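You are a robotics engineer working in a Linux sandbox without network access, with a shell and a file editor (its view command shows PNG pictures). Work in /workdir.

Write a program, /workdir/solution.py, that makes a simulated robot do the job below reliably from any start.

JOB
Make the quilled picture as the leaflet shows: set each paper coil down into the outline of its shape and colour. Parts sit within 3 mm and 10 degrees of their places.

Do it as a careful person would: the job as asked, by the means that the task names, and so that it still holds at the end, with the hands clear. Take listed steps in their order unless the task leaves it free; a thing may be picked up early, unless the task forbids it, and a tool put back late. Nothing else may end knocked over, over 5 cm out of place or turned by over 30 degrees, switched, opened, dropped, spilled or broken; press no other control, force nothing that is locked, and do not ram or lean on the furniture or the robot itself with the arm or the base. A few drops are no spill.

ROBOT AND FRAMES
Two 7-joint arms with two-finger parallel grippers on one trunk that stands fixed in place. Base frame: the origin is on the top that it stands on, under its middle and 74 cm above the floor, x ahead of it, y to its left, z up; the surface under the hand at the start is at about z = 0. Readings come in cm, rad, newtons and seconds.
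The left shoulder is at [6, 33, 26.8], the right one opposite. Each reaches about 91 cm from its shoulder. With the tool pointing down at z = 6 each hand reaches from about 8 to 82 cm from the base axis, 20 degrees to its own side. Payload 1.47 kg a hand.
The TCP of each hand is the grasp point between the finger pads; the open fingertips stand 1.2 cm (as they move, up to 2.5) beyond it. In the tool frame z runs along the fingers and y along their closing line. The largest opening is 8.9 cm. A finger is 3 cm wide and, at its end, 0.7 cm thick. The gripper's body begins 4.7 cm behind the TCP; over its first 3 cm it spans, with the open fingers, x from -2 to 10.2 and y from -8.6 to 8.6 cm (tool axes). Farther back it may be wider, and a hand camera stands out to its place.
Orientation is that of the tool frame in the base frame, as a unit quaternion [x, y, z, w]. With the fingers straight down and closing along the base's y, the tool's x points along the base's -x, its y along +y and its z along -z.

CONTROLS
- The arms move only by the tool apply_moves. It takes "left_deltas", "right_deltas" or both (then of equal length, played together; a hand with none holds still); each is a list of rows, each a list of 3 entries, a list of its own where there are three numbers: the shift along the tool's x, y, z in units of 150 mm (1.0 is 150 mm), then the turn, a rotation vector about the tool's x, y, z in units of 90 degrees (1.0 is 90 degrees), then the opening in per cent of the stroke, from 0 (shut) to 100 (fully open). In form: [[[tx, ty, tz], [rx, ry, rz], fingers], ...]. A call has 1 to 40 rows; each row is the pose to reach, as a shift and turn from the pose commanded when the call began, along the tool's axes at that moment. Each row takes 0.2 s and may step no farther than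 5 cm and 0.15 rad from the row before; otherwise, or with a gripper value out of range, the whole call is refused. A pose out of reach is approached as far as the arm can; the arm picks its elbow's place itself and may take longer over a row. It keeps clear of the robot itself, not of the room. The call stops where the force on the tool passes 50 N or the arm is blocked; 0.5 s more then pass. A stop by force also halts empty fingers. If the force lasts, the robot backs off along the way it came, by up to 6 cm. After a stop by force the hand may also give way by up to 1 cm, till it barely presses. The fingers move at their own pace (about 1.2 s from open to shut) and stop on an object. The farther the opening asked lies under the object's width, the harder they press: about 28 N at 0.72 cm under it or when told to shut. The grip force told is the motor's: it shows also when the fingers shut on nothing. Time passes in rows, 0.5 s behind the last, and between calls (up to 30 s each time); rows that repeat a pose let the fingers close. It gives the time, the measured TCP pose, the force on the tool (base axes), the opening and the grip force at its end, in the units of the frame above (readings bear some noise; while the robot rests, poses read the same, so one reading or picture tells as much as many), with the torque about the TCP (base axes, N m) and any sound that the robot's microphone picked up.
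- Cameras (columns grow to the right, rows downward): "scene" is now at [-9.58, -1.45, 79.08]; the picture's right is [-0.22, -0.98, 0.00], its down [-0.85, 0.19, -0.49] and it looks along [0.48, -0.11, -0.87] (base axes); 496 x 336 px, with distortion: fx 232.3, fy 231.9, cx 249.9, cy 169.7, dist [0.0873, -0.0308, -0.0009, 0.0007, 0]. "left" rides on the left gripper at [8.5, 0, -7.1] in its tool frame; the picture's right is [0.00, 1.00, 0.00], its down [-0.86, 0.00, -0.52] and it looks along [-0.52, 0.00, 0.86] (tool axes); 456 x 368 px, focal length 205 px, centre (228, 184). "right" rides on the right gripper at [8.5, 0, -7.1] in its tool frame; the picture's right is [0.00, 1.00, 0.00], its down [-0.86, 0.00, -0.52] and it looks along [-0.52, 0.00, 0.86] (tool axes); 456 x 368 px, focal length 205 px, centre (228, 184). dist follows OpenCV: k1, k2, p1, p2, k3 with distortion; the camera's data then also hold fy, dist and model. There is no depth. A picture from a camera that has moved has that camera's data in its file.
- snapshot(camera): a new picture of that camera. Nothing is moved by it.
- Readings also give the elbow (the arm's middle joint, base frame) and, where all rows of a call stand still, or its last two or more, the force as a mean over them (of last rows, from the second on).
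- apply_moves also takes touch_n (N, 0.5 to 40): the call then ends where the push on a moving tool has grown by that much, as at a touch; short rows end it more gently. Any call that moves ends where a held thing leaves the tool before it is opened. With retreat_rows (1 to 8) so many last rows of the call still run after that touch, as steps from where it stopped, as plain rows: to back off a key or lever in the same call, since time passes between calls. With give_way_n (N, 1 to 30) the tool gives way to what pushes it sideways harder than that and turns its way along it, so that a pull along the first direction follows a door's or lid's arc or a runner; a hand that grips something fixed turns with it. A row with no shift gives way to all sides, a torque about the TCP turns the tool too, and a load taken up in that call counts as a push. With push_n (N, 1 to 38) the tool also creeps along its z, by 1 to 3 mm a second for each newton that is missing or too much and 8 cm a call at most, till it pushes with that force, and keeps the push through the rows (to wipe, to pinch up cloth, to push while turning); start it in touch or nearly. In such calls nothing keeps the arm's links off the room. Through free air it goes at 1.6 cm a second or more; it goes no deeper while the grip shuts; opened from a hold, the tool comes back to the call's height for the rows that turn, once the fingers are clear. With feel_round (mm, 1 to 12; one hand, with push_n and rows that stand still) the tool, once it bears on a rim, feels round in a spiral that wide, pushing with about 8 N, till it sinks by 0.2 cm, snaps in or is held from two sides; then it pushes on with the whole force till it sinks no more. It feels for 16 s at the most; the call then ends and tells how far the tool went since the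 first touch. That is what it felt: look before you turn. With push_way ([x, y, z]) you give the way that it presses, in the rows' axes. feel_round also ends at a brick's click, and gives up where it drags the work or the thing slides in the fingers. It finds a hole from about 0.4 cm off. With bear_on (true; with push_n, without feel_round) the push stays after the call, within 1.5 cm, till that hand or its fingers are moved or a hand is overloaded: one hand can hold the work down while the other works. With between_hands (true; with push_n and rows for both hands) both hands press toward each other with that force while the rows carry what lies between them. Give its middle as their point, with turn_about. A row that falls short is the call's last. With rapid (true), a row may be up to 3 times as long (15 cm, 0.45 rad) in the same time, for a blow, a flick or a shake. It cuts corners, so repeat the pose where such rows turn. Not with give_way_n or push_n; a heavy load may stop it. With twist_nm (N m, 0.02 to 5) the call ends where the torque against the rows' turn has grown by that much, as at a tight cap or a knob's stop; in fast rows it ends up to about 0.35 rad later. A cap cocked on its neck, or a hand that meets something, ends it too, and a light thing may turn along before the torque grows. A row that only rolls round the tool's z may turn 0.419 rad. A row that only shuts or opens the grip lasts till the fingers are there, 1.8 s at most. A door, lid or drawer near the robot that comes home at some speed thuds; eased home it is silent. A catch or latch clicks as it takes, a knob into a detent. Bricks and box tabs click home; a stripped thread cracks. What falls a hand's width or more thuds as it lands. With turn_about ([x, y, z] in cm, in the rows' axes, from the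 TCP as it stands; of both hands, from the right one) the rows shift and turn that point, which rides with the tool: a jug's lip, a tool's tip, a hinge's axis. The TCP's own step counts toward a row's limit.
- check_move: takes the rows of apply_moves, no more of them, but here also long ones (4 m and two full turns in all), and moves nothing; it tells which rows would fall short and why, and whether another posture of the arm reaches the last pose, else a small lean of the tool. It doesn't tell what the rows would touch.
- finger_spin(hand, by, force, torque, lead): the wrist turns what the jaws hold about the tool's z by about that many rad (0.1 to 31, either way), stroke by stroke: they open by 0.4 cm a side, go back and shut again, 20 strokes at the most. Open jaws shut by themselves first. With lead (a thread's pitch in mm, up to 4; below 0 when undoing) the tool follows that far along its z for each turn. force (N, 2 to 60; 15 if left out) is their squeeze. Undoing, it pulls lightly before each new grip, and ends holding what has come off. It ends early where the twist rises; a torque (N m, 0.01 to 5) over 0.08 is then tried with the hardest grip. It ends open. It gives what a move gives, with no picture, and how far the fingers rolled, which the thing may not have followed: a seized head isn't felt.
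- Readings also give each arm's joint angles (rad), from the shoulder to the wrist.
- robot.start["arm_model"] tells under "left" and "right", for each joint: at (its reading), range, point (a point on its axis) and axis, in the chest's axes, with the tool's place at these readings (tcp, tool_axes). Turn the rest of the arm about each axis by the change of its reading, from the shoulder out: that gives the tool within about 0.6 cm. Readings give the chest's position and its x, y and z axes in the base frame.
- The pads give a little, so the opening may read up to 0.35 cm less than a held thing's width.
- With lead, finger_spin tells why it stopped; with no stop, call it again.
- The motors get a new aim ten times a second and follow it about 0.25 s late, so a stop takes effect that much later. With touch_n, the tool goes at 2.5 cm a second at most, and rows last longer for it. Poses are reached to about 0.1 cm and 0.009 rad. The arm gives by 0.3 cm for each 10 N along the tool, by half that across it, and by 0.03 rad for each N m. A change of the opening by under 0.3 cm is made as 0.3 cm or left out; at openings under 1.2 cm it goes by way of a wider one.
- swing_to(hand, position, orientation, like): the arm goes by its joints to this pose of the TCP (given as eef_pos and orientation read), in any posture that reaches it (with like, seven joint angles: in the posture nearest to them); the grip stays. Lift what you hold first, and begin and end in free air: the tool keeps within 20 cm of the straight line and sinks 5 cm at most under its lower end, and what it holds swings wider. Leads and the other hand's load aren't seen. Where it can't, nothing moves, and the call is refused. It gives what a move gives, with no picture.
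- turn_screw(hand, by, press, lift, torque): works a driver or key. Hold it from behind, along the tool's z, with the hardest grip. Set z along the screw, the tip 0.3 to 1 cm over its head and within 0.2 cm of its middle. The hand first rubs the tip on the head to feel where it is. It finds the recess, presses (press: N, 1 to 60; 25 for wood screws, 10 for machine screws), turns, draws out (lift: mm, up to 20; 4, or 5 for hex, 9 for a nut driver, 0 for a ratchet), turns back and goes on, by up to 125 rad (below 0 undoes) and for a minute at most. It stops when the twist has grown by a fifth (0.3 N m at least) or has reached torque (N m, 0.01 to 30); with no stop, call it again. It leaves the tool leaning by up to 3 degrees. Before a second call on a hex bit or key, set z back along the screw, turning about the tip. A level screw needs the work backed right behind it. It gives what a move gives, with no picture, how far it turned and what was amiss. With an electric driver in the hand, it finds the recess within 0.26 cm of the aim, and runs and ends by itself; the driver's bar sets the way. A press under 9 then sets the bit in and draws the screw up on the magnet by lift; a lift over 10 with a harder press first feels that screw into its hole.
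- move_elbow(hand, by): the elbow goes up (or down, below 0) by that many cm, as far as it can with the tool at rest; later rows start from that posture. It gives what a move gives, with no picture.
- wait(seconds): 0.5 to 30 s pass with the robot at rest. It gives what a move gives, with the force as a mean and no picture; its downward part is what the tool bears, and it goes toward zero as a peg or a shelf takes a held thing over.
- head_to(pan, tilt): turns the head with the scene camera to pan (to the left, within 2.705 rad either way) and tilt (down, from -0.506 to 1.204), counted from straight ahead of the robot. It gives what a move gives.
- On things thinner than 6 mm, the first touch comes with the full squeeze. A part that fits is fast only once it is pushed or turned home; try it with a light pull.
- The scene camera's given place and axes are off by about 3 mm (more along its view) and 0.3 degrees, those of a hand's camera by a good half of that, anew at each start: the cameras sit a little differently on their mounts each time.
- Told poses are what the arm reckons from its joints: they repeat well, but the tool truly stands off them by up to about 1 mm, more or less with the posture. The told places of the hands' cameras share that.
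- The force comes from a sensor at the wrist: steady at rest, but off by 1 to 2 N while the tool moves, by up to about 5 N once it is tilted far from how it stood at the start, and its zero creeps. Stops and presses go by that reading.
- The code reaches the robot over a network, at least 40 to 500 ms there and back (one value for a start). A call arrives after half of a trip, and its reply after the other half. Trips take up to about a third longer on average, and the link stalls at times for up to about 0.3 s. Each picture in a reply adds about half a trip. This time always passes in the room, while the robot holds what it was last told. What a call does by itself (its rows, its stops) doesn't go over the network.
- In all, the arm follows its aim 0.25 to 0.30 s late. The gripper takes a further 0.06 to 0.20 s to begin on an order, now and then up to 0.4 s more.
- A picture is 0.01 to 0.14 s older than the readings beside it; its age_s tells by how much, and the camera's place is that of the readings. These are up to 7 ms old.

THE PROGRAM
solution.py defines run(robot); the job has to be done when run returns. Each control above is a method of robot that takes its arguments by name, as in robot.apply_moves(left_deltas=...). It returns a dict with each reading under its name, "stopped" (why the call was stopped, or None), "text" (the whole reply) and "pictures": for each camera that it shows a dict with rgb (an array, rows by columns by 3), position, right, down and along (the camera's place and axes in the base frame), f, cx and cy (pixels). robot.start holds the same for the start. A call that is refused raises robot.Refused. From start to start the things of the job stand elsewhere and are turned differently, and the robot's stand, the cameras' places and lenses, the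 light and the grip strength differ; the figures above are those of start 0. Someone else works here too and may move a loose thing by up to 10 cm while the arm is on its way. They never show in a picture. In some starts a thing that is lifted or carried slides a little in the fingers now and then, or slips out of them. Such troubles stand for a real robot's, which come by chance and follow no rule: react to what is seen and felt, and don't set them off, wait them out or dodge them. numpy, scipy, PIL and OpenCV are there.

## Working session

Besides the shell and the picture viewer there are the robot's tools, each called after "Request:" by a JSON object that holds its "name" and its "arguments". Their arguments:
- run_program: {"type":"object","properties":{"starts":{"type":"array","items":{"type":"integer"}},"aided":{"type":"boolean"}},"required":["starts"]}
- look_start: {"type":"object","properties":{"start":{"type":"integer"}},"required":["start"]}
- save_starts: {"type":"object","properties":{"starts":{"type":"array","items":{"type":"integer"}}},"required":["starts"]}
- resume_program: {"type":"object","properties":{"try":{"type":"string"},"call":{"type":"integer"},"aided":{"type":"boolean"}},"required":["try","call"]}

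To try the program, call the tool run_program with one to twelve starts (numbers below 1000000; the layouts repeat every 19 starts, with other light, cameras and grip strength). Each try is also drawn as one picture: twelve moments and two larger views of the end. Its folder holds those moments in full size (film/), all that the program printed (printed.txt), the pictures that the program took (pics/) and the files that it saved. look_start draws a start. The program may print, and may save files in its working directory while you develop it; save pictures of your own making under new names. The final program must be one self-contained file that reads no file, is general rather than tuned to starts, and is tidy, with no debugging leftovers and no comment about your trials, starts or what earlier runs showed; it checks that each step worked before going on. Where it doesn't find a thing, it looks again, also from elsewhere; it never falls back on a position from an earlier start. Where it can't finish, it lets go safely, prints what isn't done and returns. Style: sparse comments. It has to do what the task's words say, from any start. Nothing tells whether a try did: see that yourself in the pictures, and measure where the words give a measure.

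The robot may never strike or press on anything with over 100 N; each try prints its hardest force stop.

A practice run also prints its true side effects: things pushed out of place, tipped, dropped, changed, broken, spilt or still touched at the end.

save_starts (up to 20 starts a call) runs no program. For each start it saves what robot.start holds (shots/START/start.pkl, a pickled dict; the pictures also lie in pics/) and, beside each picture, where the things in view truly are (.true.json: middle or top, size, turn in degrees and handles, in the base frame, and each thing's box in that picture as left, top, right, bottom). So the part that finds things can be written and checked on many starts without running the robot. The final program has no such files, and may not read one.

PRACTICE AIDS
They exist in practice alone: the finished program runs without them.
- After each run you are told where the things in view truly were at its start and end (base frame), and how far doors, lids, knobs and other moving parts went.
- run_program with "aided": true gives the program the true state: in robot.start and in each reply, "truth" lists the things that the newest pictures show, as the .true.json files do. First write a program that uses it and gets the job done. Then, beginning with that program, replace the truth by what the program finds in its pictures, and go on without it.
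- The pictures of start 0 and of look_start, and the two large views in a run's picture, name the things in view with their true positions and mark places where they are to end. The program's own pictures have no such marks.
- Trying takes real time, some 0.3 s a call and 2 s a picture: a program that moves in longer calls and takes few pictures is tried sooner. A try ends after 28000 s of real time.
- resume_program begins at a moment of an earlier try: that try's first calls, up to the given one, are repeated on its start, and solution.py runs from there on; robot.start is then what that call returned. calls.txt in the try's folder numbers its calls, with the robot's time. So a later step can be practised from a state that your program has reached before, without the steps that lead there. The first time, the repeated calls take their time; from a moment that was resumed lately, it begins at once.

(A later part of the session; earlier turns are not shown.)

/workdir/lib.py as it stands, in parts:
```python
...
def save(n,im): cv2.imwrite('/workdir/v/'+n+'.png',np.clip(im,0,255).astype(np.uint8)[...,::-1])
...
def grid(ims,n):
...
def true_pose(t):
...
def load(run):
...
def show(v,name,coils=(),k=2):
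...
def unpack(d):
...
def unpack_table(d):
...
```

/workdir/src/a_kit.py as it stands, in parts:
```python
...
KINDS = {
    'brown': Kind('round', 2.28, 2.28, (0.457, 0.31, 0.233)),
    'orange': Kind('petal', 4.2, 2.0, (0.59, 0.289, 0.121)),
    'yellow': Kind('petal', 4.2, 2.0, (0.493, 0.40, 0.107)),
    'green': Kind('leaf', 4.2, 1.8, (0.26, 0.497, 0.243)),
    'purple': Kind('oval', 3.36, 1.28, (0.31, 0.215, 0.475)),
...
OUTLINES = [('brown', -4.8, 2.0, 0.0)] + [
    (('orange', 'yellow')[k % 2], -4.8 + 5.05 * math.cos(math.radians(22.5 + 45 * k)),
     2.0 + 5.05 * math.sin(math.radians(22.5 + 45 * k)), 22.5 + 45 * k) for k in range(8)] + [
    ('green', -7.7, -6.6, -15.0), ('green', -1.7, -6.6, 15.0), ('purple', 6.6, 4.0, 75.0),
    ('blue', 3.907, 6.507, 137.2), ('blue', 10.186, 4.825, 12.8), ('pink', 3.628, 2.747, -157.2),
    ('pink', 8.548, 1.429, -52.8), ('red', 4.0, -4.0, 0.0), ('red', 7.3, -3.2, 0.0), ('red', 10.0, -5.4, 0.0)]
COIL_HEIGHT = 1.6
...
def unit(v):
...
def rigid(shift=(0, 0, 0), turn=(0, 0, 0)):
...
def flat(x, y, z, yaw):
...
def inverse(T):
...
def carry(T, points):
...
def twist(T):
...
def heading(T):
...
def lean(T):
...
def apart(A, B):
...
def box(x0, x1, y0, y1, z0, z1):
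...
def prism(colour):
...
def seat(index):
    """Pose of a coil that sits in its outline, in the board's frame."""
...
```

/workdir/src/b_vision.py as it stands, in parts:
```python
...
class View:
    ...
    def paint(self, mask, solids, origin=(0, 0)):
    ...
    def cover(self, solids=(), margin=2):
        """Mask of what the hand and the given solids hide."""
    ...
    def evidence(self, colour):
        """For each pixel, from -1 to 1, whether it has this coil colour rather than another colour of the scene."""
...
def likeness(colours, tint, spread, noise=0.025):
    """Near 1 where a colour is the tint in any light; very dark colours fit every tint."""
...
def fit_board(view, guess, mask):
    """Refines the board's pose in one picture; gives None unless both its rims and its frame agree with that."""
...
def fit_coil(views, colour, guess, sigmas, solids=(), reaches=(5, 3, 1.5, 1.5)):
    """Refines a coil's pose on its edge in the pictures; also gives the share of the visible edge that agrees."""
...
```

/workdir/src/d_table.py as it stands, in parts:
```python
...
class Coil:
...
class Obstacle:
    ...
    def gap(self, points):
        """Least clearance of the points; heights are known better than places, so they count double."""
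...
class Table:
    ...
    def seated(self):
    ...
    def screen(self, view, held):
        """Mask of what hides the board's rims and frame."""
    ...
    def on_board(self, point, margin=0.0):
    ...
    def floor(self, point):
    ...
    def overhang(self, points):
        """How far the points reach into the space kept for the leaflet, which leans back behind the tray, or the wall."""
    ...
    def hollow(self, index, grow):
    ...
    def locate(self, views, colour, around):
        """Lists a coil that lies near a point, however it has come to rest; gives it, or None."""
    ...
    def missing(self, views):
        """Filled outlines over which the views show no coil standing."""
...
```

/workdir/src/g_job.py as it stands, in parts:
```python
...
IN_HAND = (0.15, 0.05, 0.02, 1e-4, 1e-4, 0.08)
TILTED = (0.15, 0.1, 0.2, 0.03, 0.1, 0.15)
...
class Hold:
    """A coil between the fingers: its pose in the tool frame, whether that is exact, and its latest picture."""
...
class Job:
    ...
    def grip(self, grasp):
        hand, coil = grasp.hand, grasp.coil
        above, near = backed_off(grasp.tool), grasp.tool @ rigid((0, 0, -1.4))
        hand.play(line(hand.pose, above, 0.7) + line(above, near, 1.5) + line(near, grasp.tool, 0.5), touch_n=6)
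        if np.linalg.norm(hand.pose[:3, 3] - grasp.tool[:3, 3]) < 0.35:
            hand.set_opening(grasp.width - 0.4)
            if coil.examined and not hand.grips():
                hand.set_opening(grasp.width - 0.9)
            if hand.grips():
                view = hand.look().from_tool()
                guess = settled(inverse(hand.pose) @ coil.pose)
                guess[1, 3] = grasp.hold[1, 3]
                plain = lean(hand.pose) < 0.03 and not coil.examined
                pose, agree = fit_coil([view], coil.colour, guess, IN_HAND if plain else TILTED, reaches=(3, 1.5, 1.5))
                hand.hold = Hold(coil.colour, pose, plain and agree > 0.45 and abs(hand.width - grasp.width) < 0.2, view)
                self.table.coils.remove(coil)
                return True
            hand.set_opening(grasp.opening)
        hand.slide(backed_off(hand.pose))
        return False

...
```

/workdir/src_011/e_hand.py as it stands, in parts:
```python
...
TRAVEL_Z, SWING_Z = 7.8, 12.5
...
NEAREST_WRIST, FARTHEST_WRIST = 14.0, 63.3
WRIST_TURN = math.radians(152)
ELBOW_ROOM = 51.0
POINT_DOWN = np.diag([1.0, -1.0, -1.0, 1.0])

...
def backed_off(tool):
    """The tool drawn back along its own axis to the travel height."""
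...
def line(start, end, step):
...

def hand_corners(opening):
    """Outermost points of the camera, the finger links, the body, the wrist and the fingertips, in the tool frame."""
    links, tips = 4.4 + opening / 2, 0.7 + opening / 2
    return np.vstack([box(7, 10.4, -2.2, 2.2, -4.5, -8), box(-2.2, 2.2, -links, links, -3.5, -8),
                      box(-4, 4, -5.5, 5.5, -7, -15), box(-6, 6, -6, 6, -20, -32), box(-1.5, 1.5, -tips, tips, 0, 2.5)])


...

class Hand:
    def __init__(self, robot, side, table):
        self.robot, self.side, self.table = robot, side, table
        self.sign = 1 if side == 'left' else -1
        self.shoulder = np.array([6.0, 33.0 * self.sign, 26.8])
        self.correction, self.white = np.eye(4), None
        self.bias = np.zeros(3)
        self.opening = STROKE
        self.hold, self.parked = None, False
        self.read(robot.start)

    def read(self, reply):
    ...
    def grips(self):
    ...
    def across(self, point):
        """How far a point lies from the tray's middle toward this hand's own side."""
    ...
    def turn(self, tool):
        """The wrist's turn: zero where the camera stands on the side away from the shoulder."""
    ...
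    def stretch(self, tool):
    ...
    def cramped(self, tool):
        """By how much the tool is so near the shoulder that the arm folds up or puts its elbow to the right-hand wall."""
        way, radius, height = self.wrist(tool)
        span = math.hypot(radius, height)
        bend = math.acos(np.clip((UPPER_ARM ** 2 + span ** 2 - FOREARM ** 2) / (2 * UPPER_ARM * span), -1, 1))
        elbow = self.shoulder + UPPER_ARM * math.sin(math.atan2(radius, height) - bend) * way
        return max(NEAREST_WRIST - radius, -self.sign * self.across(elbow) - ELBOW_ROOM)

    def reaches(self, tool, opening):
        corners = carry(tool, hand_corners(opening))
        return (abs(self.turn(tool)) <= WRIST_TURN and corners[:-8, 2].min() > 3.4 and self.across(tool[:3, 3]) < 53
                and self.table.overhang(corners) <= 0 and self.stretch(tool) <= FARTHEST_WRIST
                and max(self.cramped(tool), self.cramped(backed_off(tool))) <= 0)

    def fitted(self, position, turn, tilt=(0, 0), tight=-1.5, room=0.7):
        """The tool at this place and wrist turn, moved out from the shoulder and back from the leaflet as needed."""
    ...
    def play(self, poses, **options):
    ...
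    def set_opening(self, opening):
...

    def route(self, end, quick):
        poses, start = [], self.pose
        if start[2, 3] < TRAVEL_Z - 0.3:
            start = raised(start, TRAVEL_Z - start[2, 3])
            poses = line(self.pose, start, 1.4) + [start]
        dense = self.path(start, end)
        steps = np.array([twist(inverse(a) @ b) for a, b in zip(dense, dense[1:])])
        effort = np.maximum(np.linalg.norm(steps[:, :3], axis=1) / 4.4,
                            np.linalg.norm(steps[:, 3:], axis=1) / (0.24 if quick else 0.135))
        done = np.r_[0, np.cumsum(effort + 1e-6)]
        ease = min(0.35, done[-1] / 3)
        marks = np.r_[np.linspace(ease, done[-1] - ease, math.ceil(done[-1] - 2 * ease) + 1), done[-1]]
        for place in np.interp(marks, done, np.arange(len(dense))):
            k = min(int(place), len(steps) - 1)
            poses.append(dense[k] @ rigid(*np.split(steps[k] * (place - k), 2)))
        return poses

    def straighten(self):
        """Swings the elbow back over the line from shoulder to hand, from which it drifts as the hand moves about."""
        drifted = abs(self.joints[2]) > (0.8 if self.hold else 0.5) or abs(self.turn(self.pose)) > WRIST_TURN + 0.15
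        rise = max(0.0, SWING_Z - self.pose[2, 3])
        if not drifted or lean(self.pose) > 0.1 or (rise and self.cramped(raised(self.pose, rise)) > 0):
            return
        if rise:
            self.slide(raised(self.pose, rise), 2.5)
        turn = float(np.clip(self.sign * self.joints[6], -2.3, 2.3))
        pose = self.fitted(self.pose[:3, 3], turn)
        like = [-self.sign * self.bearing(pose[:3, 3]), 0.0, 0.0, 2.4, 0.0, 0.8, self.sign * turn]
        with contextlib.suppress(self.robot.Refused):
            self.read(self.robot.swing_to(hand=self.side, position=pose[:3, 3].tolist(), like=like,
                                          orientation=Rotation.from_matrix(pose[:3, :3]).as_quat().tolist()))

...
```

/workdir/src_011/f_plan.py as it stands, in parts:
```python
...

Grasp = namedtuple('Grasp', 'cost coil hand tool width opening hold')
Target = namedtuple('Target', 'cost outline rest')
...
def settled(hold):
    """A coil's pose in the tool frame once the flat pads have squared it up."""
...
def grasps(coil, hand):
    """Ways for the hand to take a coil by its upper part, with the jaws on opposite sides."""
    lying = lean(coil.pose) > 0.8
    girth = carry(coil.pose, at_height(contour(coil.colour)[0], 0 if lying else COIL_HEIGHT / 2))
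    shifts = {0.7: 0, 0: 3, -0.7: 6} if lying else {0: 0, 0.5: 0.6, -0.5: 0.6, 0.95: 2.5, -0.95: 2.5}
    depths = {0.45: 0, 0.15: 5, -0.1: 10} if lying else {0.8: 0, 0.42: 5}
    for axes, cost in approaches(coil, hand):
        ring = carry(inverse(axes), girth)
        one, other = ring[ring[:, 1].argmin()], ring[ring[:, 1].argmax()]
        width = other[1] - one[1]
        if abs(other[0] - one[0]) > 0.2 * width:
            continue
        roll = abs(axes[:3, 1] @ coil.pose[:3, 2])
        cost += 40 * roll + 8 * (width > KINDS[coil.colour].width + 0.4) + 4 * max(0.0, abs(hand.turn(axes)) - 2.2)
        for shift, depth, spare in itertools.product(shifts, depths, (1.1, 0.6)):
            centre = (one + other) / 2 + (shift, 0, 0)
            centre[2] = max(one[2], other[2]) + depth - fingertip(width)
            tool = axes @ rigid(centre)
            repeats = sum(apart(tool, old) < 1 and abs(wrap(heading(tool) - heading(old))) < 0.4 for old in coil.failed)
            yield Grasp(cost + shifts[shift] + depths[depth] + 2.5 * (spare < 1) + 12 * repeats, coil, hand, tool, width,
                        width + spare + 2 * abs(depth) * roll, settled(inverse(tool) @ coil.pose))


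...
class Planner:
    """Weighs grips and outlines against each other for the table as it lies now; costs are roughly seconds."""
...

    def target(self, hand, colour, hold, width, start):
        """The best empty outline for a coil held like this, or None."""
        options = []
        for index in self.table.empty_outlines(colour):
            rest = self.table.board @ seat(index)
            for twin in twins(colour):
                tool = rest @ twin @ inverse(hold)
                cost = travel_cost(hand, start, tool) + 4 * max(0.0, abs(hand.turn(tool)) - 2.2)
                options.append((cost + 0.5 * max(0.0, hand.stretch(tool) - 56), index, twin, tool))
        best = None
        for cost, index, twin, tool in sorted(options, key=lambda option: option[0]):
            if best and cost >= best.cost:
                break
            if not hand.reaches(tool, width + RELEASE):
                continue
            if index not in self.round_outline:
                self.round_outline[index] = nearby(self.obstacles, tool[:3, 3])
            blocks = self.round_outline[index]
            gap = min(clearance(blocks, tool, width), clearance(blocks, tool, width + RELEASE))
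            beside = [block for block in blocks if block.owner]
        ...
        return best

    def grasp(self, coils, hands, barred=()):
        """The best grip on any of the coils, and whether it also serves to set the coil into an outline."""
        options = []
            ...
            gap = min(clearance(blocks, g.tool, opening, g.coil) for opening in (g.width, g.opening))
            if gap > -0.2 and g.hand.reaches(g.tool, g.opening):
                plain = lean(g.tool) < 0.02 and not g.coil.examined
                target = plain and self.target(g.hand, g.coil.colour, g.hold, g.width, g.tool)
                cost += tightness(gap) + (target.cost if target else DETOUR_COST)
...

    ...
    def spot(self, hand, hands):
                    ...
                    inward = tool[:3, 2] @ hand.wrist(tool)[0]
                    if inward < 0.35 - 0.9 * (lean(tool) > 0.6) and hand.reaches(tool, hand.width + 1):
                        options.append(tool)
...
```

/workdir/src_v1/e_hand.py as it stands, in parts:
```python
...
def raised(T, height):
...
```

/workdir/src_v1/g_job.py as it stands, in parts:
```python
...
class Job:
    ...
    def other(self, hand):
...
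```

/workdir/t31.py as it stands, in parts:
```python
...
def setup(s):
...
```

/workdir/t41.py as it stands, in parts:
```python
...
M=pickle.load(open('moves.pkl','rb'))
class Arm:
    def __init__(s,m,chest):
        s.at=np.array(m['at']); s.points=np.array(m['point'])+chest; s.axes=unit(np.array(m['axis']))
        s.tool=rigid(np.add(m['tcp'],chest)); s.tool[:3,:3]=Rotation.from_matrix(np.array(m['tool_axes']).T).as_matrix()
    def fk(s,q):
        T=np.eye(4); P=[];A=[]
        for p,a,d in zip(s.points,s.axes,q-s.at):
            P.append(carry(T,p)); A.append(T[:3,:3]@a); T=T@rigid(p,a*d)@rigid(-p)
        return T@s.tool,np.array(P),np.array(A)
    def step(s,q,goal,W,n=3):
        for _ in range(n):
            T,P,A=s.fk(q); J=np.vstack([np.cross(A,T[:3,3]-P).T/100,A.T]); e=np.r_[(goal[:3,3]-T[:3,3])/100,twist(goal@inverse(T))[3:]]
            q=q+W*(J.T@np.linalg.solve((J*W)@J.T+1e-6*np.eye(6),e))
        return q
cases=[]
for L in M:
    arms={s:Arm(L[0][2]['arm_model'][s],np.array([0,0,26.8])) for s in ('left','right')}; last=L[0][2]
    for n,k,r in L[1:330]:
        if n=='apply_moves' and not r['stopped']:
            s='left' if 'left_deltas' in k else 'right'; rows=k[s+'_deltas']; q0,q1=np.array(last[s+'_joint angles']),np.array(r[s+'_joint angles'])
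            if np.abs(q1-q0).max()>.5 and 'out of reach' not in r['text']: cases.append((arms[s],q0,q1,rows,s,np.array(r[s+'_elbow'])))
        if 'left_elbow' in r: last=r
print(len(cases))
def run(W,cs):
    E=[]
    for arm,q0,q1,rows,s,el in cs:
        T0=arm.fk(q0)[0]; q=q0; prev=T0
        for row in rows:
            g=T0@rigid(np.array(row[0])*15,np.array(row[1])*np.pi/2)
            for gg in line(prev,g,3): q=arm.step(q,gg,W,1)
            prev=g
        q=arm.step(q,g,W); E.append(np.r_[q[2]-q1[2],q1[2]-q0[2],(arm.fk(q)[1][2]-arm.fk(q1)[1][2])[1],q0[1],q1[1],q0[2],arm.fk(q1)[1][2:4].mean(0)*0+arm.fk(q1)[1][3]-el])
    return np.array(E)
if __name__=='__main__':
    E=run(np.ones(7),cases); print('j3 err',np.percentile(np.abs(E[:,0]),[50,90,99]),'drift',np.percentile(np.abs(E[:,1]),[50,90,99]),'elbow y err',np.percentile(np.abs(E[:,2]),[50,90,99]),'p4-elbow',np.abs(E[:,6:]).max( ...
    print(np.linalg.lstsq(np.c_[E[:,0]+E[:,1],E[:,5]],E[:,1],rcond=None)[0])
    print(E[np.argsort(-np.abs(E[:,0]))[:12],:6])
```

```bash
cd /workdir && python3 - <<'E'
import re
p='src/e_hand.py'; s=open(p).read()
s=s.replace("""ELBOW_ROOM = 51.0
""","""ELBOW_ROOM = 49.5
""")
s=s.replace('''def hand_corners(opening):
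    """Outermost points of the camera, the finger links, the body, the wrist and the fingertips, in the tool frame."""
    links, tips = 4.4 + opening / 2, 0.7 + opening / 2
    return np.vstack([box(7, 10.4, -2.2, 2.2, -4.5, -8), box(-2.2, 2.2, -links, links, -3.5, -8),
                      box(-4, 4, -5.5, 5.5, -7, -15), box(-6, 6, -6, 6, -20, -32), box(-1.5, 1.5, -tips, tips, 0, 2.5)])
''','''def body_points(opening):
    """Points over the lower faces of the camera, the finger links and the gripper's body, in the tool frame."""
    faces = ((7, 10.4, 2.2, -4.5), (-2.2, 2.2, 4.4 + opening / 2, -3.5), (-4, 4, 5.5, -7))
    return np.array([(x, y, z) for x0, x1, half, z in faces for x in np.linspace(x0, x1, 3) for y in np.linspace(-half, half, 7)])


def hand_corners(opening):
    """Outermost points of the camera, the finger links, the body, the wrist and the fingertips, in the tool frame."""
    links, tips = 4.4 + opening / 2, 0.7 + opening / 2
    return np.vstack([box(7, 10.4, -2.2, 2.2, -4.5, -8), box(-2.2, 2.2, -links, links, -3.5, -8),
                      box(-4, 4, -5.5, 5.5, -7, -15), box(-6, 6, -6, 6, -20, -32), box(-1.5, 1.5, -tips, tips, 0, 2.5)])
''')
s=s.replace('''class Hand:
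    def __init__(self, robot, side, table):
        self.robot, self.side, self.table = robot, side, table
''','''class Arm:
    """The chain of joints, to foresee how the arm will move."""

    def __init__(self, start, side):
        model = start['arm_model'][side]
        self.readings, self.axes = np.array(model['at']), unit(model['axis'])
        self.points = np.add(model['point'], start['chest position'])
        self.tool = rigid(np.add(model['tcp'], start['chest position']))
        self.tool[:3, :3] = Rotation.from_matrix(np.transpose(model['tool_axes'])).as_matrix()

    def posture(self, joints):
        """The tool's pose, and a point on each joint's axis with that axis."""
        T, points, axes = np.eye(4), [], []
        for point, axis, angle in zip(self.points, self.axes, joints - self.readings):
            points.append(carry(T, point))
            axes.append(T[:3, :3] @ axis)
            T = T @ rigid(point, axis * angle) @ rigid(-point)
        return T @ self.tool, np.array(points), np.array(axes)

    def follow(self, joints, poses, roll=None):
        """Joint angles along the poses, each by the least change; roll is the angle to bring the upper arm's own turn to."""
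        track = [np.array(joints, float)]
        free = np.array([1, 1, roll is None, 1, 1, 1, 1])
        for k, goal in enumerate(poses):
            joints = track[-1].copy()
            if roll is not None:
                joints[2] += (roll - joints[2]) / (len(poses) - k)
            for share in (0.5, 1.0):
                tool, points, axes = self.posture(joints)
                J = np.vstack([np.cross(axes, tool[:3, 3] - points).T / 100, axes.T]) * free
                error = np.r_[(goal[:3, 3] - tool[:3, 3]) / 100, twist(goal @ inverse(tool))[3:]]
                joints += share * J.T @ np.linalg.solve(J @ J.T + 1e-5 * np.eye(6), error)
            track.append(joints)
        return track[1:]


class Hand:
    def __init__(self, robot, side, table):
        self.robot, self.side, self.table = robot, side, table
        self.arm = Arm(robot.start, side)
''')
s=s.replace('''        return max(NEAREST_WRIST - radius, -self.sign * self.across(elbow) - ELBOW_ROOM)

    def reaches(self, tool, opening):
        corners = carry(tool, hand_corners(opening))
        return (abs(self.turn(tool)) <= WRIST_TURN and corners[:-8, 2].min() > 3.4 and self.across(tool[:3, 3]) < 53
                and self.table.overhang(corners) <= 0 and self.stretch(tool) <= FARTHEST_WRIST
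                and max(self.cramped(tool), self.cramped(backed_off(tool))) <= 0)
''','''        return max(NEAREST_WRIST - radius, self.toward_wall(elbow))

    def toward_wall(self, elbow):
        return -self.sign * self.across(elbow) - ELBOW_ROOM

    def strain(self, joints, poses):
        """By how much the elbow would come too near the wall on a route, or the upper arm or the wrist turn too far."""
        return max(max(self.toward_wall(self.arm.posture(q)[1][3]) - 0.7, 10 * (abs(q[2]) - 1.0), 10 * (abs(q[6]) - 2.95))
                   for q in self.arm.follow(joints, poses))

    def reaches(self, tool, opening):
        return (abs(self.turn(tool)) <= WRIST_TURN and self.across(tool[:3, 3]) < 53 and self.stretch(tool) <= FARTHEST_WRIST
                and self.table.overhang(carry(tool, hand_corners(opening))) <= 0
                and max(self.cramped(tool), self.cramped(backed_off(tool))) <= 0)
''')
a=s.index("    def straighten(self):"); 
s=s[:a]+'''    def straighten(self, end):
        """Swings the elbow, which drifts aside as the hand moves about, to where the way to a pose strains the arm least."""
        place = np.r_[self.pose[:2, 3], max(self.pose[2, 3], SWING_Z)]
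        self.play(self.route(self.pose, self.fitted(place, self.turn(self.pose), tight=-3.0), False))
        pose = self.fitted(self.pose[:3, 3], np.clip(self.sign * self.joints[6], -2.2, 2.2), tight=-3.0)
        way, onward = line(self.pose, pose, 2.0) + [pose] * 8, self.route(pose, end, True)
        postures = [self.arm.follow(self.joints, way, roll)[-1] for roll in np.arange(-0.6, 0.61, 0.2)]
        like = min(postures, key=lambda q: max(self.strain(q, [pose] + onward), -3.0) + abs(q[2]))
        with contextlib.suppress(self.robot.Refused):
            self.read(self.robot.swing_to(hand=self.side, position=pose[:3, 3].tolist(), like=like.tolist(),
                                          orientation=Rotation.from_matrix(pose[:3, :3]).as_quat().tolist()))

    def travel(self, end):
        """Rises clear of the coils and goes to a pose at or above the travel height; tells whether it got there."""
        quick = self.hold is None
        near = np.abs(twist(inverse(self.pose) @ end) / (3, 3, 3, 0.3, 0.3, 0.3)).max() < 1
        if not near and self.strain(self.joints, self.route(self.pose, end, quick)) > 0:
            self.straighten(end)
        self.play(self.route(self.pose, end, quick), rapid=quick)
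        miss = twist(inverse(self.pose) @ end)
        return np.linalg.norm(miss[:3]) < 0.8 and np.linalg.norm(miss[3:]) < 0.06
'''
s=s.replace('''    def route(self, end, quick):
        poses, start = [], self.pose
        if start[2, 3] < TRAVEL_Z - 0.3:
            start = raised(start, TRAVEL_Z - start[2, 3])
            poses = line(self.pose, start, 1.4) + [start]
''','''    def route(self, start, end, quick):
        poses = []
        if start[2, 3] < TRAVEL_Z - 0.3:
            poses = line(start, raised(start, TRAVEL_Z - start[2, 3]), 1.4)
            start = poses[-1]
            poses.append(start)
''')
open(p,'w').write(s)

p='src/f_plan.py'; s=open(p).read()
s=s.replace('''    def target(self, hand, colour, hold, width, start):''','''    def has_room(self, hand, tool, opening):
        """Whether the arm reaches a pose with the hand's body and camera clear of all that is on the table."""
        points = carry(tool, body_points(opening))
        low = points[points[:, 2] < 5.0]
        return (not len(low) or min(block.gap(low) for block in self.obstacles) > 1.4) and hand.reaches(tool, opening)

    def target(self, hand, colour, hold, width, start):''')
s=s.replace("if gap > -0.2 and g.hand.reaches(g.tool, g.opening):","if gap > -0.2 and self.has_room(g.hand, g.tool, g.opening):")
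s=s.replace("and hand.reaches(tool, hand.width + 1):","and self.has_room(hand, tool, hand.width + 1):")
open(p,'w').write(s)
E
cat > t43.py <<'E'
from lib import *
M=pickle.load(open('moves.pkl','rb')); E=[]
for L in M:
    arms={s:Arm(L[0][2],s) for s in ('left','right')}; last=L[0][2]
    for n,k,r in L[1:330]:
        if n=='apply_moves' and not r['stopped']:
            s='left' if 'left_deltas' in k else 'right'; rows=k[s+'_deltas']; q0,q1=np.array(last[s+'_joint angles']),np.array(r[s+'_joint angles'])
            if np.abs(q1-q0).max()>.5 and 'out of reach' not in r['text']:
                A=arms[s]; T0=A.posture(q0)[0]; q=A.follow(q0,[T0@rigid(np.array(x[0])*15,np.array(x[1])*np.pi/2) for x in rows])[-1]
                E.append(np.r_[q-q1,A.posture(q)[1][3]-r[s+'_elbow']])
        if 'left_elbow' in r: last=r
print(len(E)); print(np.percentile(np.abs(E),[50,90,99,100],axis=0))
E
python3 t43.py; time python3 t12.py | cut -c1-330
```

```text
322
[[0.013 0.003 0.014 0.002 0.005 0.003 0.005 0.08  0.062 0.036]
 [0.036 0.008 0.038 0.006 0.015 0.007 0.014 0.227 0.251 0.087]
 [0.079 0.014 0.082 0.01  0.043 0.011 0.039 0.44  0.945 0.258]
 [0.096 0.032 0.101 0.012 0.056 0.012 0.045 0.735 1.338 0.314]]
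0 1.4 RELAY yellow:r c15.0 w4.2+1.1 x0.0 lean0 turn83 to [ 41. -26.] lean0 True 0.2s | RELAY blue:r c10.1 w3.3+1.1 x-0.1 lean14 turn-3 to [ 29. -27.] lean14 True 0.2s
1 1.5 RELAY green:l c5.3 w1.8+1.3 x0.0 lean8 turn-73 to [30. 28.] lean2 True 0.1s | RELAY blue:r c5.8 w2.1+1.2 x0.8 lean24 turn-12 to [ 26. -13.] lean24 True 0.2s
2 2.4 RELAY green:l c5.3 w1.8+1.3 x-0.1 lean10 turn145 to [22. 16.] lean8 True 0.1s | RELAY blue:r c2.2 w2.1+1.1 x0.2 lean16 turn1 to [ 28. -24.] lean16 True 0.2s | RELAY pink:r c4.1 w1.6+1.3 x-0.0 lean6 turn103 to [ 29. -27.] lean1 True 0.2s
3 1.1 RELAY orange:r c15.6 w4.2+1.1 x0.5 lean0 turn-80 to [ 43. -13.] lean0 True 0.2s | RELAY green:l c6.5 w1.8+1.4 x-0.0 lean10 turn110 to [29. 26.] lean3 True 0.1s
4 1.8 RELAY orange:r c4.2 w2.0+1.3 x0.0 lean6 turn-84 to [ 26. -17.] lean1 True 0.1s | RELAY green:l c17.2 w1.7+1.3 x0.6 lean18 turn-72 to [28. 26.] lean6 True 0.1s | RELAY blue:r c6.9 w2.1+1.3 x0.7 lean18 turn21 to [ 23. -16.] lean17 True 0.2s
5 1.6 RELAY green:l c3.6 w1.8+1.2 x-0.1 lean6 turn134 to [25. 19.] lean4 True 0.2s | RELAY blue:r c11.8 w2.1+1.2 x1.1 lean10 turn40 to [ 27. -24.] lean8 True 0.2s
6 1.7 RELAY orange:r c15.0 w4.2+1.1 x0.0 lean0 turn-79 to [ 44. -18.] lean0 True 0.1s | RELAY green:l c4.6 w1.8+1.3 x-0.1 lean8 turn125 to [27. 23.] lean5 True 0.2s | RELAY blue:r c2.1 w2.1+1.2 x0.2 lean16 turn11 to [ 24. -17.] lean16 True 0.2s
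7 0.6 
8 1.6 yellow:l c8.1 w2.0+0.6 x0.5 lean0 turn102 t1.9 | RELAY green:l c6.5 w1.8+1.4 x0.0 lean10 turn-70 to [29. 26.] lean3 True 0.1s | RELAY blue:r c2.4 w2.1+1.2 x0.1 lean6 turn36 to [ 25. -17.] lean5 True 0.2s
9 1.5 RELAY green:l c7.0 w1.8+1.4 x-0.6 lean10 turn110 to [29. 28.] lean4 True 0.2s | RELAY blue:r c3.0 w2.1+1.2 x0.1 lean6 turn-46 to [ 26. -17.] lean4 True 0.2s
10 1.6 RELAY yellow:r c4.2 w2.0+1.3 x0.0 lean6 turn-90 to [ 39. -31.] lean0 True 0.2s | RELAY pink:r c2.3 w1.6+1.2 x0.0 lean4 turn-57 to [ 30. -33.] lean2 True 0.2s
11 1.5 RELAY orange:r c6.3 w2.0+1.1 x0.0 lean0 turn145 to [ 37. -26.] lean0 True 0.2s | RELAY blue:r c4.0 w2.1+1.3 x0.1 lean8 turn45 to [ 30. -29.] lean6 True 0.2s
12 1.7 RELAY orange:r c2.8 w2.0+1.2 x-0.0 lean4 turn93 to [ 20. -12.] lean0 True 0.2s | RELAY green:l c15.7 w4.2+1.2 x1.2 lean18 turn16 to [29. 28.] lean17 True 0.2s | RELAY blue:r c22.0 w3.3+1.2 x1.3 lean24 turn-21 to [ 21. -13.] lean23 True 0.2s
13 0.9 RELAY green:l c1.8 w1.8+1.2 x0.0 lean4 turn-41 to [25. 18.] lean3 True 0.2s
14 1.3 RELAY blue:r c4.8 w2.1+1.3 x0.1 lean8 turn59 to [ 29. -28.] lean4 True 0.2s
15 1.7 RELAY yellow:l c12.5 w4.2+0.6 x0.0 lean0 turn-65 to [42. 17.] lean0 True 0.2s | RELAY green:l c1.9 w1.8+1.2 x0.0 lean4 turn-42 to [25. 19.] lean3 True 0.1s | RELAY blue:r c11.1 w2.1+1.2 x0.1 lean10 turn-61 to [ 28. -27.] lean5 True 0.2s
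16 2.0 RELAY orange:r c3.4 w2.0+1.2 x0.0 lean6 turn-55 to [ 39. -24.] lean3 True 0.1s | RELAY green:l c5.2 w1.8+1.3 x0.6 lean12 turn-34 to [24. 18.] lean10 True 0.1s | RELAY blue:r c10.3 w3.3+1.1 x0.2 lean12 turn0 to [ 29. -24.] lean12 True 0.2s
17 0.9 RELAY orange:r c15.0 w4.2+1.1 x0.0 lean0 turn81 to [ 43. -33.] lean0 True 0.1s
18 1.3 RELAY blue:r c8.2 w2.1+1.1 x0.1 lean10 turn-10 to [ 30. -36.] lean10 True 0.2s
real	0m28.500s
user	0m28.550s
sys	0m0.046s
```

```bash
cd /workdir && python3 - <<'E'
p='src/f_plan.py'; s=open(p).read()
s=s.replace("Grasp = namedtuple('Grasp', 'cost coil hand tool width opening hold')","Grasp = namedtuple('Grasp', 'cost coil hand tool width opening hold plain')")
s=s.replace('''    """Ways for the hand to take a coil by its upper part, with the jaws on opposite sides."""''','''    """Ways for the hand to take a coil by its upper part; in a plain grip the coil neither turns nor tips as the jaws shut."""''')
s=s.replace('''        if abs(other[0] - one[0]) > 0.2 * width:
            continue
        roll = abs(axes[:3, 1] @ coil.pose[:3, 2])
        cost += 40 * roll + 8 * (width > KINDS[coil.colour].width + 0.4) + 4 * max(0.0, abs(hand.turn(axes)) - 2.2)
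''','''        turning = abs(other[0] - one[0]) > 0.2 * width
        plain = lean(axes) < 0.02 and not coil.examined and not turning
        roll = abs(axes[:3, 1] @ coil.pose[:3, 2])
        cost += 40 * roll + 25 * turning + 8 * (width > KINDS[coil.colour].width + 0.4)
        cost += 4 * max(0.0, abs(hand.turn(axes)) - 2.2)
''')
s=s.replace("settled(inverse(tool) @ coil.pose))\n","settled(inverse(tool) @ coil.pose), plain)\n")
s=s.replace('''                plain = lean(g.tool) < 0.02 and not g.coil.examined
                target = plain and self''','''                target = g.plain and self''')
open(p,'w').write(s)
p='src/g_job.py'; s=open(p).read()
s=s.replace('''            if coil.examined and not hand.grips():
                hand.set_opening(grasp.width - 0.9)
''','''            while not grasp.plain and not hand.grips() and hand.opening > min(KINDS[coil.colour].width, COIL_HEIGHT) - 0.4:
                hand.set_opening(hand.opening - 0.5)
''')
s=s.replace('''                plain = lean(hand.pose) < 0.03 and not coil.examined
                pose, agree = fit_coil([view], coil.colour, guess, IN_HAND if plain else TILTED, reaches=(3, 1.5, 1.5))
                hand.hold = Hold(coil.colour, pose, plain and agree > 0.45 and abs(hand.width - grasp.width) < 0.2, view)
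''','''                pose, agree = fit_coil([view], coil.colour, guess, IN_HAND if grasp.plain else TILTED, reaches=(3, 1.5, 1.5))
                exact = grasp.plain and agree > 0.45 and abs(hand.width - grasp.width) < 0.2
                hand.hold = Hold(coil.colour, pose, exact, view)
''')
open(p,'w').write(s)
E
cat > t44.py <<'E'
from lib import *
from t31 import setup
import time
# graspability of a single coil anywhere near the bases
T,H=setup(int(sys.argv[1])); print(T.tray[:2,3],math.degrees(heading(T.tray)))
for colour,yaw in (('red',0),('orange',0),('orange',45),('orange',90)):
    print(colour,yaw)
    for x in np.arange(8,24,2):
        row=''
        for y in np.arange(-50,51,2.5):
            p=np.array([x,y,0.]); z=T.floor(p); c=Coil(colour,flat(x,y,z+.8,math.radians(yaw))); T.coils=[c]
            g,d=Planner(T).grasp([c],H)
            row+=' ' if T.on_board(p) else '#' if g is None else '.' if d else 't' if g.cost>25 else 'l' if lean(g.tool)>.02 else 'r'
        print('%3d'%x,row)
E
time python3 t44.py 6
```

```text
[33.75  0.35] 0.0
red 0
  8 llllllttlllllll...........lllllllttllllll
 10 lllllllttllllll...........llllllttlllllll
 12 lllllllllllllll...........lllllllllllllll
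 14 lllllllllllllll...........lllllllllllllll
 16 lllllllllllllll...........lllllllllllllll
 18 llllllllllllll.............llllllllllllll
 20 .lllllllllllll.............lllllllllllll.
 22 .llllllllllll...............llllllllllll.
orange 0
  8 llllltttttlllll...........llllltttttlllll
 10 llllttl#ttlllll...........llllltt#lttllll
 12 lllttlllltttlll...........llltttllllttlll
 14 lllllllllllllll...........lllllllllllllll
 16 lllllllllllllll...........lllllllllllllll
 18 lllltlllltttll.............lltttllllttlll
 20 .lllllllllllll.............lllllllllllll.
 22 .llllllllllll...............llllllllllll.
orange 45
  8 lllllttttllllll...........lllllllt#llllll
 10 lllllltt##lllll...........lllllttttllllll
 12 lllllltttllllll...........llllllttlllllll
 14 lllllltllllllll...........llllllltlllllll
 16 llllllttlllllll...........lllllltttllllll
 18 lllllttttttttt#ttttttttttttttttttttttllll
 20 .llltlllllllll.............lllllllllllll.
 22 .llltllllllll...............llllllllltll.
orange 90
  8 llllll#ltllllll...........lllllltttllllll
 10 lllllttttllllll...........llllllttttlllll
 12 lllllttlttlllll...........lllllttlttlllll
 14 llllllllltlllll...........llllllllltlllll
 16 lllllllllltllll...........lllllllllltllll
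 18 llllttlltt#lll.............lllttlllt#llll
 20 .lllllllllllll.............lllllllllllll.
 22 .llllllllllll...............llllllllllll.
real	6m17.569s
user	6m17.298s
sys	0m0.040s
```

```bash
cd /workdir && cat > t45.py <<'E'
from lib import *
C=[];M=[]
for f in ('c1.pkl','c2.pkl'): c,m=pickle.load(open(f,'rb')); C+=c; M+=m
print([(c['run'][9:],c['k'],c['colour']) for c in C]); print([(m['run'][9:],m['k'],len(m['table']['filled'])) for m in M])
m=M[0]; T=unpack_table(m['table']); V=[unpack(v) for v in m['views']]
print(T.missing(V))
save('a',grid([show(v,None,T.seated()*0,2)[:600] for v in V[:2]],1))
E
python3 t45.py
```

```text
[('1', 42, 'brown'), ('1', 52, 'brown'), ('1', 62, 'brown'), ('1', 72, 'brown'), ('1', 83, 'brown'), ('1', 93, 'brown'), ('1', 104, 'brown'), ('1', 114, 'brown'), ('1', 125, 'brown'), ('1', 135, 'brown'), ('1', 146, 'brown'), ('1', 156, 'brown'), ('1', 167, 'brown'), ('1', 177, 'brown'), ('1', 188, 'brown'), ('1', 198, 'brown'), ('1', 209, 'brown'), ('1', 288, 'orange'), ('6', 475, 'red'), ('6', 487, 'red'), ('6', 534, 'red'), ('6', 542, 'red'), ('6', 591, 'orange'), ('6', 599, 'orange'), ('6', 605, 'red'), ('6', 631, 'red'), ('6', 678, 'red'), ('6', 686, 'red'), ('6', 735, 'orange'), ('6', 743, 'orange'), ('6', 749, 'red'), ('6', 778, 'red'), ('6', 843, 'red'), ('6', 851, 'red'), ('4', 1128, 'yellow'), ('4', 1136, 'yellow'), ('16', 114, 'yellow'), ('16', 368, 'pink'), ('16', 592, 'pink'), ('16', 1130, 'pink'), ('16', 1256, 'pink'), ('16', 1544, 'pink'), ('16', 1570, 'blue'), ('16', 1578, 'blue'), ('16', 1594, 'pink'), ('12', 38, 'orange')]
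[('1', 949, 17), ('6', 548, 18), ('6', 692, 17), ('6', 857, 17), ('4', 835, 18), ('4', 1084, 18), ('4', 1157, 18), ('16', 824, 15), ('16', 1360, 15), ('16', 1888, 15), ('12', 1115, 17), ('12', 1392, 18), ('12', 1628, 18)]
set()
```

View /workdir/v/a.png

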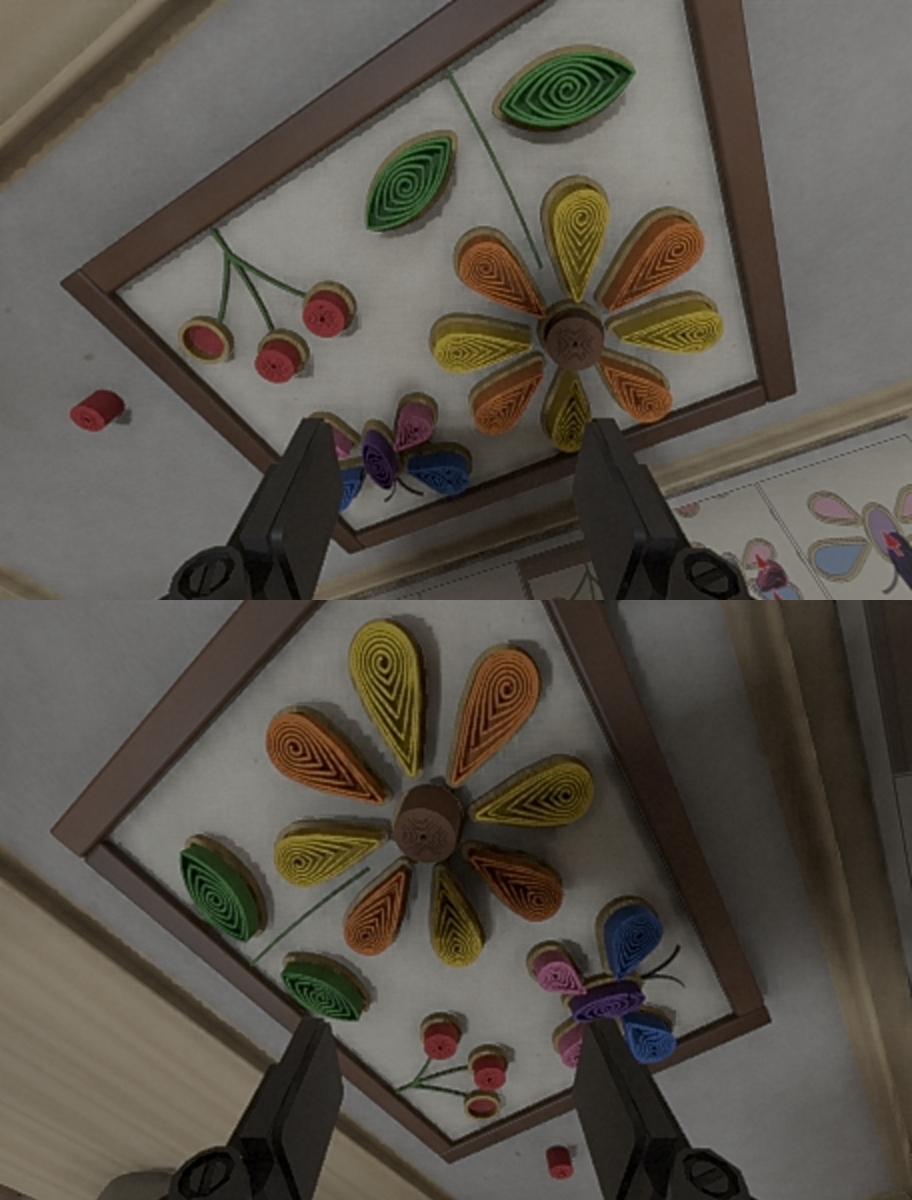

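```bash
cd /workdir && cat > t46.py <<'E'
from lib import *
C=[];M=[]
for f in ('c1.pkl','c2.pkl'): c,m=pickle.load(open(f,'rb')); C+=c; M+=m
def meas(T,V,index):
    colour, rest = OUTLINES[index][0], T.board @ seat(index)
    others = [coil.solid for coil in T.seated() + T.coils if apart(coil.pose, rest) > 0.1]
    sel=[v.paint(np.zeros_like(v.hand), [carry(rest, prism(colour))]) > v.cover(others + [T.hollow(index, 0.0)], 1) for v in V]
    e=np.concatenate([v.evidence(colour)[s] for v,s in zip(V,sel)]); lk=np.concatenate([likeness(v.image[s],KINDS[colour].tint,0.07,0.02) for v,s in zip(V,sel)])
    return len(e),(e>.2).mean(),(e>-.3).mean(),(lk>.5).mean()
for m in M:
    T=unpack_table(m['table']); V=[unpack(v) for v in m['views']]; old=T.missing(V); b0=T.board
    bs=[fit_board(v,T.board,T.screen(v,[])) for v in V]; ok=[b for b in bs if b is not None]
    print(m['run'],m['k'],old,'board shifts',[None if b is None else round(apart(b,b0),2) for b in bs],[(c.colour,c.pose[:2,3].round()) for c in T.coils])
    R=np.array([meas(T,V,i) for i in range(19)]); f=np.array([i in T.filled for i in range(19)])
    print('   filled min',R[f].min(0),[(i,R[i,1:].round(2)) for i in range(19) if f[i] and R[i,1]<.5],'| empty',[(i,R[i].round(2)) for i in range(19) if not f[i]])
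E
python3 t46.py 2>&1 | sed 's/array//g'
```

```text
011_start1 949 set() board shifts [0.08, 0.08, 0.09] [('red', ([ 30., -12.]))]
   filled min [160.      0.462   0.52    0.352] [(6, ([0.46, 0.52, 0.45]))] | empty [(0, ([267.  ,   0.87,   0.94,   0.93])), (18, ([427.,   0.,   0.,   0.]))]
011_start6 548 set() board shifts [0.03, 0.06, 0.01] [('red', ([ 16., -31.]))]
   filled min [224.      0.502   0.581   0.455] [] | empty [(18, ([449.,   0.,   0.,   0.]))]
011_start6 692 set() board shifts [0.04, 0.07, 0.07] [('red', ([ 16., -31.]))]
   filled min [235.      0.567   0.612   0.454] [] | empty [(5, ([336.  ,   0.71,   0.73,   0.57])), (18, ([450.,   0.,   0.,   0.]))]
011_start6 857 set() board shifts [0.07, 0.07, 0.11] [('red', ([ 16., -31.]))]
   filled min [233.      0.457   0.505   0.409] [(12, ([0.46, 0.5 , 0.41]))] | empty [(5, ([325.  ,   0.71,   0.75,   0.59])), (18, ([451.,   0.,   0.,   0.]))]
011_start4 835 set() board shifts [0.12, 0.16, 0.11] [('blue', ([ 37., -14.]))]
   filled min [238.      0.568   0.614   0.507] [] | empty [(12, ([341.,   0.,   0.,   0.]))]
011_start4 1084 {6} board shifts [0.04, 0.06, 0.1] [('blue', ([ 37., -14.]))]
   filled min [212.      0.386   0.434   0.428] [(6, ([0.39, 0.43, 0.43])), (11, ([0.46, 0.52, 0.45]))] | empty [(12, ([368.,   0.,   0.,   0.]))]
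011_start4 1157 {13, 15} board shifts [0.17, 0.16, 0.12] []
   filled min [204.      0.132   0.165   0.083] [(11, ([0.3 , 0.33, 0.32])), (13, ([0.13, 0.17, 0.08])), (15, ([0.3 , 0.36, 0.26])), (16, ([0.46, 0.48, 0.46])), (17, ([0.45, 0.48, 0.44]))] | empty [(6, ([489.  ,   0.56,   0.62,   0.59]))]
011_start16 824 set() board shifts [0.03, 0.05, 0.05] [('blue', ([ 22., -26.])), ('pink', ([33., 22.])), ('pink', ([ 26., -32.])), ('blue', ([ 35., -23.]))]
   filled min [296.      0.479   0.529   0.325] [(6, ([0.48, 0.53, 0.36]))] | empty [(12, ([414.,   0.,   0.,   0.])), (13, ([371.,   0.,   0.,   0.])), (14, ([211.,   0.,   0.,   0.])), (15, ([195.,   0.,   0.,   0.]))]
011_start16 1360 set() board shifts [0.04, 0.04, 0.06] [('blue', ([ 22., -26.])), ('pink', ([33., 22.])), ('pink', ([ 26., -30.])), ('blue', ([ 36., -23.]))]
   filled min [299.      0.462   0.538   0.299] [(6, ([0.49, 0.54, 0.34])), (8, ([0.46, 0.54, 0.3 ]))] | empty [(12, ([431.,   0.,   0.,   0.])), (13, ([351.,   0.,   0.,   0.])), (14, ([205.,   0.,   0.,   0.])), (15, ([177.,   0.,   0.,   0.]))]
011_start16 1888 {8} board shifts [0.08, 0.07, 0.05] [('blue', ([ 22., -26.])), ('pink', ([33., 22.])), ('pink', ([ 26., -30.])), ('blue', ([ 36., -23.]))]
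   filled min [304.      0.422   0.516   0.276] [(6, ([0.47, 0.52, 0.33])), (8, ([0.42, 0.52, 0.28]))] | empty [(12, ([430.,   0.,   0.,   0.])), (13, ([348.,   0.,   0.,   0.])), (14, ([213.,   0.,   0.,   0.])), (15, ([181.,   0.,   0.,   0.]))]
011_start12 1115 {8} board shifts [0.01, 0.01, 0.04] [('blue', ([ 17., -31.])), ('red', ([24., -8.]))]
   filled min [200.      0.381   0.432   0.398] [(8, ([0.38, 0.43, 0.41])), (16, ([0.44, 0.48, 0.4 ]))] | empty [(13, ([569.,   0.,   0.,   0.])), (17, ([206.,   0.,   0.,   0.]))]
011_start12 1392 {8} board shifts [0.05, 0.09, 0.09] [('red', ([24., -8.]))]
   filled min [206.      0.444   0.491   0.409] [(8, ([0.44, 0.51, 0.49])), (16, ([0.46, 0.49, 0.41]))] | empty [(17, ([197.,   0.,   0.,   0.]))]
011_start12 1628 {8, 16} board shifts [0.1, 0.09, 0.08] [('red', ([23., -8.]))]
   filled min [202.      0.411   0.453   0.381] [(0, ([0.41, 0.7 , 0.79])), (8, ([0.43, 0.49, 0.46])), (10, ([0.49, 0.52, 0.43])), (16, ([0.42, 0.45, 0.38]))] | empty [(17, ([203.,   0.,   0.,   0.]))]
```

```bash
cd /workdir && cat > t47.py <<'E'
from lib import *
import time
C=[]
for f in ('c1.pkl','c2.pkl'): C+=pickle.load(open(f,'rb'))[0]
sel=[int(a) for a in sys.argv[1:]] or [0,1,2,17,18,22,34,36,37,38,39,42,43,45]
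for k in sel:
    c=C[k]; T=unpack_table(c['table']); V=[unpack(v) for v in c['views']]; t0=time.time()
    before=[(x.pose[:3,3].round(1),round(x.score,2),round(math.degrees(lean(x.pose)))) for x in T.coils if x.colour==c['colour'] and apart(x.pose,rigid(c['around']))<12]
    r=T.locate(V,c['colour'],c['around'])
    tr=sorted(c['truth'],key=lambda t:np.linalg.norm(np.array(t['centre'])[:2]-c['around'][:2]))[:1]
    print(k,c['run'][9:],c['k'],c['colour'],np.round(c['around'],1),'listed',before,'->',r and (r.pose[:3,3].round(2),round(math.degrees(lean(r.pose))),round(r.score,2)),'true',[(true_pose(t)[1][:3,3].round(2),t['tilt']) for t in tr],round(time.time()-t0,1))
E
python3 t47.py | sed 's/array//g'
```

```text
0 1 42 brown [37.5 11.7  7.8] listed [(([37.8, 13.5,  2.9]), np.float64(0.69), 0)] -> None true [(([37.5, 13. ,  3.5]), 0)] 0.6
1 1 52 brown [37.5 13.4  3.2] listed [(([37.8, 13.5,  2.9]), np.float64(0.75), 0)] -> None true [(([37.5, 13. ,  3.5]), 0)] 0.6
2 1 62 brown [37.5 13.3  3.2] listed [(([37.8, 13.5,  2.9]), np.float64(0.75), 0)] -> None true [(([37.5, 13. ,  3.5]), 0)] 0.5
17 1 288 orange [ 38.9 -21.4   1.3] listed [(([ 38.9, -21.4,   1.3]), 0.1, 0), (([ 38.6, -18.7,   1.3]), np.float64(0.87), 0)] -> None true [(([ 38.52, -18.6 ,   1.3 ]), 0)] 0.1
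18 6 475 red [ 16.4 -31.4   0.8] listed [(([ 16.4, -31.4,   0.8]), 0.1, 0)] -> (([ 16.21, -31.09,   0.86]), 1, np.float64(0.99)) true [] 0.6
22 6 591 orange [34.5  6.8  0. ] listed [] -> None true [(([34.49, 10.52,  2.9 ]), 0)] 0.1
34 4 1128 yellow [30.  11.6  0. ] listed [] -> None true [(([27.39, 12.43,  2.9 ]), 0)] 0.1
36 16 114 yellow [ 26.9 -21.6   1.3] listed [(([ 26.9, -21.6,   1.3]), np.float64(0.82), 0)] -> None true [(([ 26.8 , -21.52,   1.3 ]), 0)] 0.1
37 16 368 pink [ 26.  -30.4   1.3] listed [(([ 26. , -30.4,   1.3]), np.float64(0.93), 0)] -> None true [(([32.79, 22.24,  1.3 ]), 0)] 0.1
38 16 592 pink [ 26.1 -30.4   1.3] listed [(([ 26. , -30.4,   1.3]), np.float64(0.91), 0)] -> None true [(([32.79, 22.24,  1.3 ]), 0)] 0.1
39 16 1130 pink [ 26.1 -30.4   1.3] listed [(([ 26. , -30.4,   1.3]), np.float64(0.92), 0)] -> None true [(([32.79, 22.24,  1.3 ]), 0)] 0.1
42 16 1570 blue [ 35.4 -23.4   7.8] listed [(([ 35.8, -15.6,   2.9]), np.float64(0.86), 0)] -> (([ 35.82, -16.35,   3.54]), 0, np.float64(0.87)) true [(([ 35.81, -16.23,   3.5 ]), 0)] 0.6
43 16 1578 blue [ 35.8 -16.3   3.5] listed [(([ 35.8, -16.3,   3.5]), 0.1, 0)] -> (([ 35.82, -16.33,   3.52]), 2, np.float64(0.88)) true [(([ 35.81, -16.23,   3.5 ]), 0)] 0.6
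45 12 38 orange [35.7  7.4  2.9] listed [] -> None true [(([40.3, -5.4,  1.3]), 0)] 0.1
```

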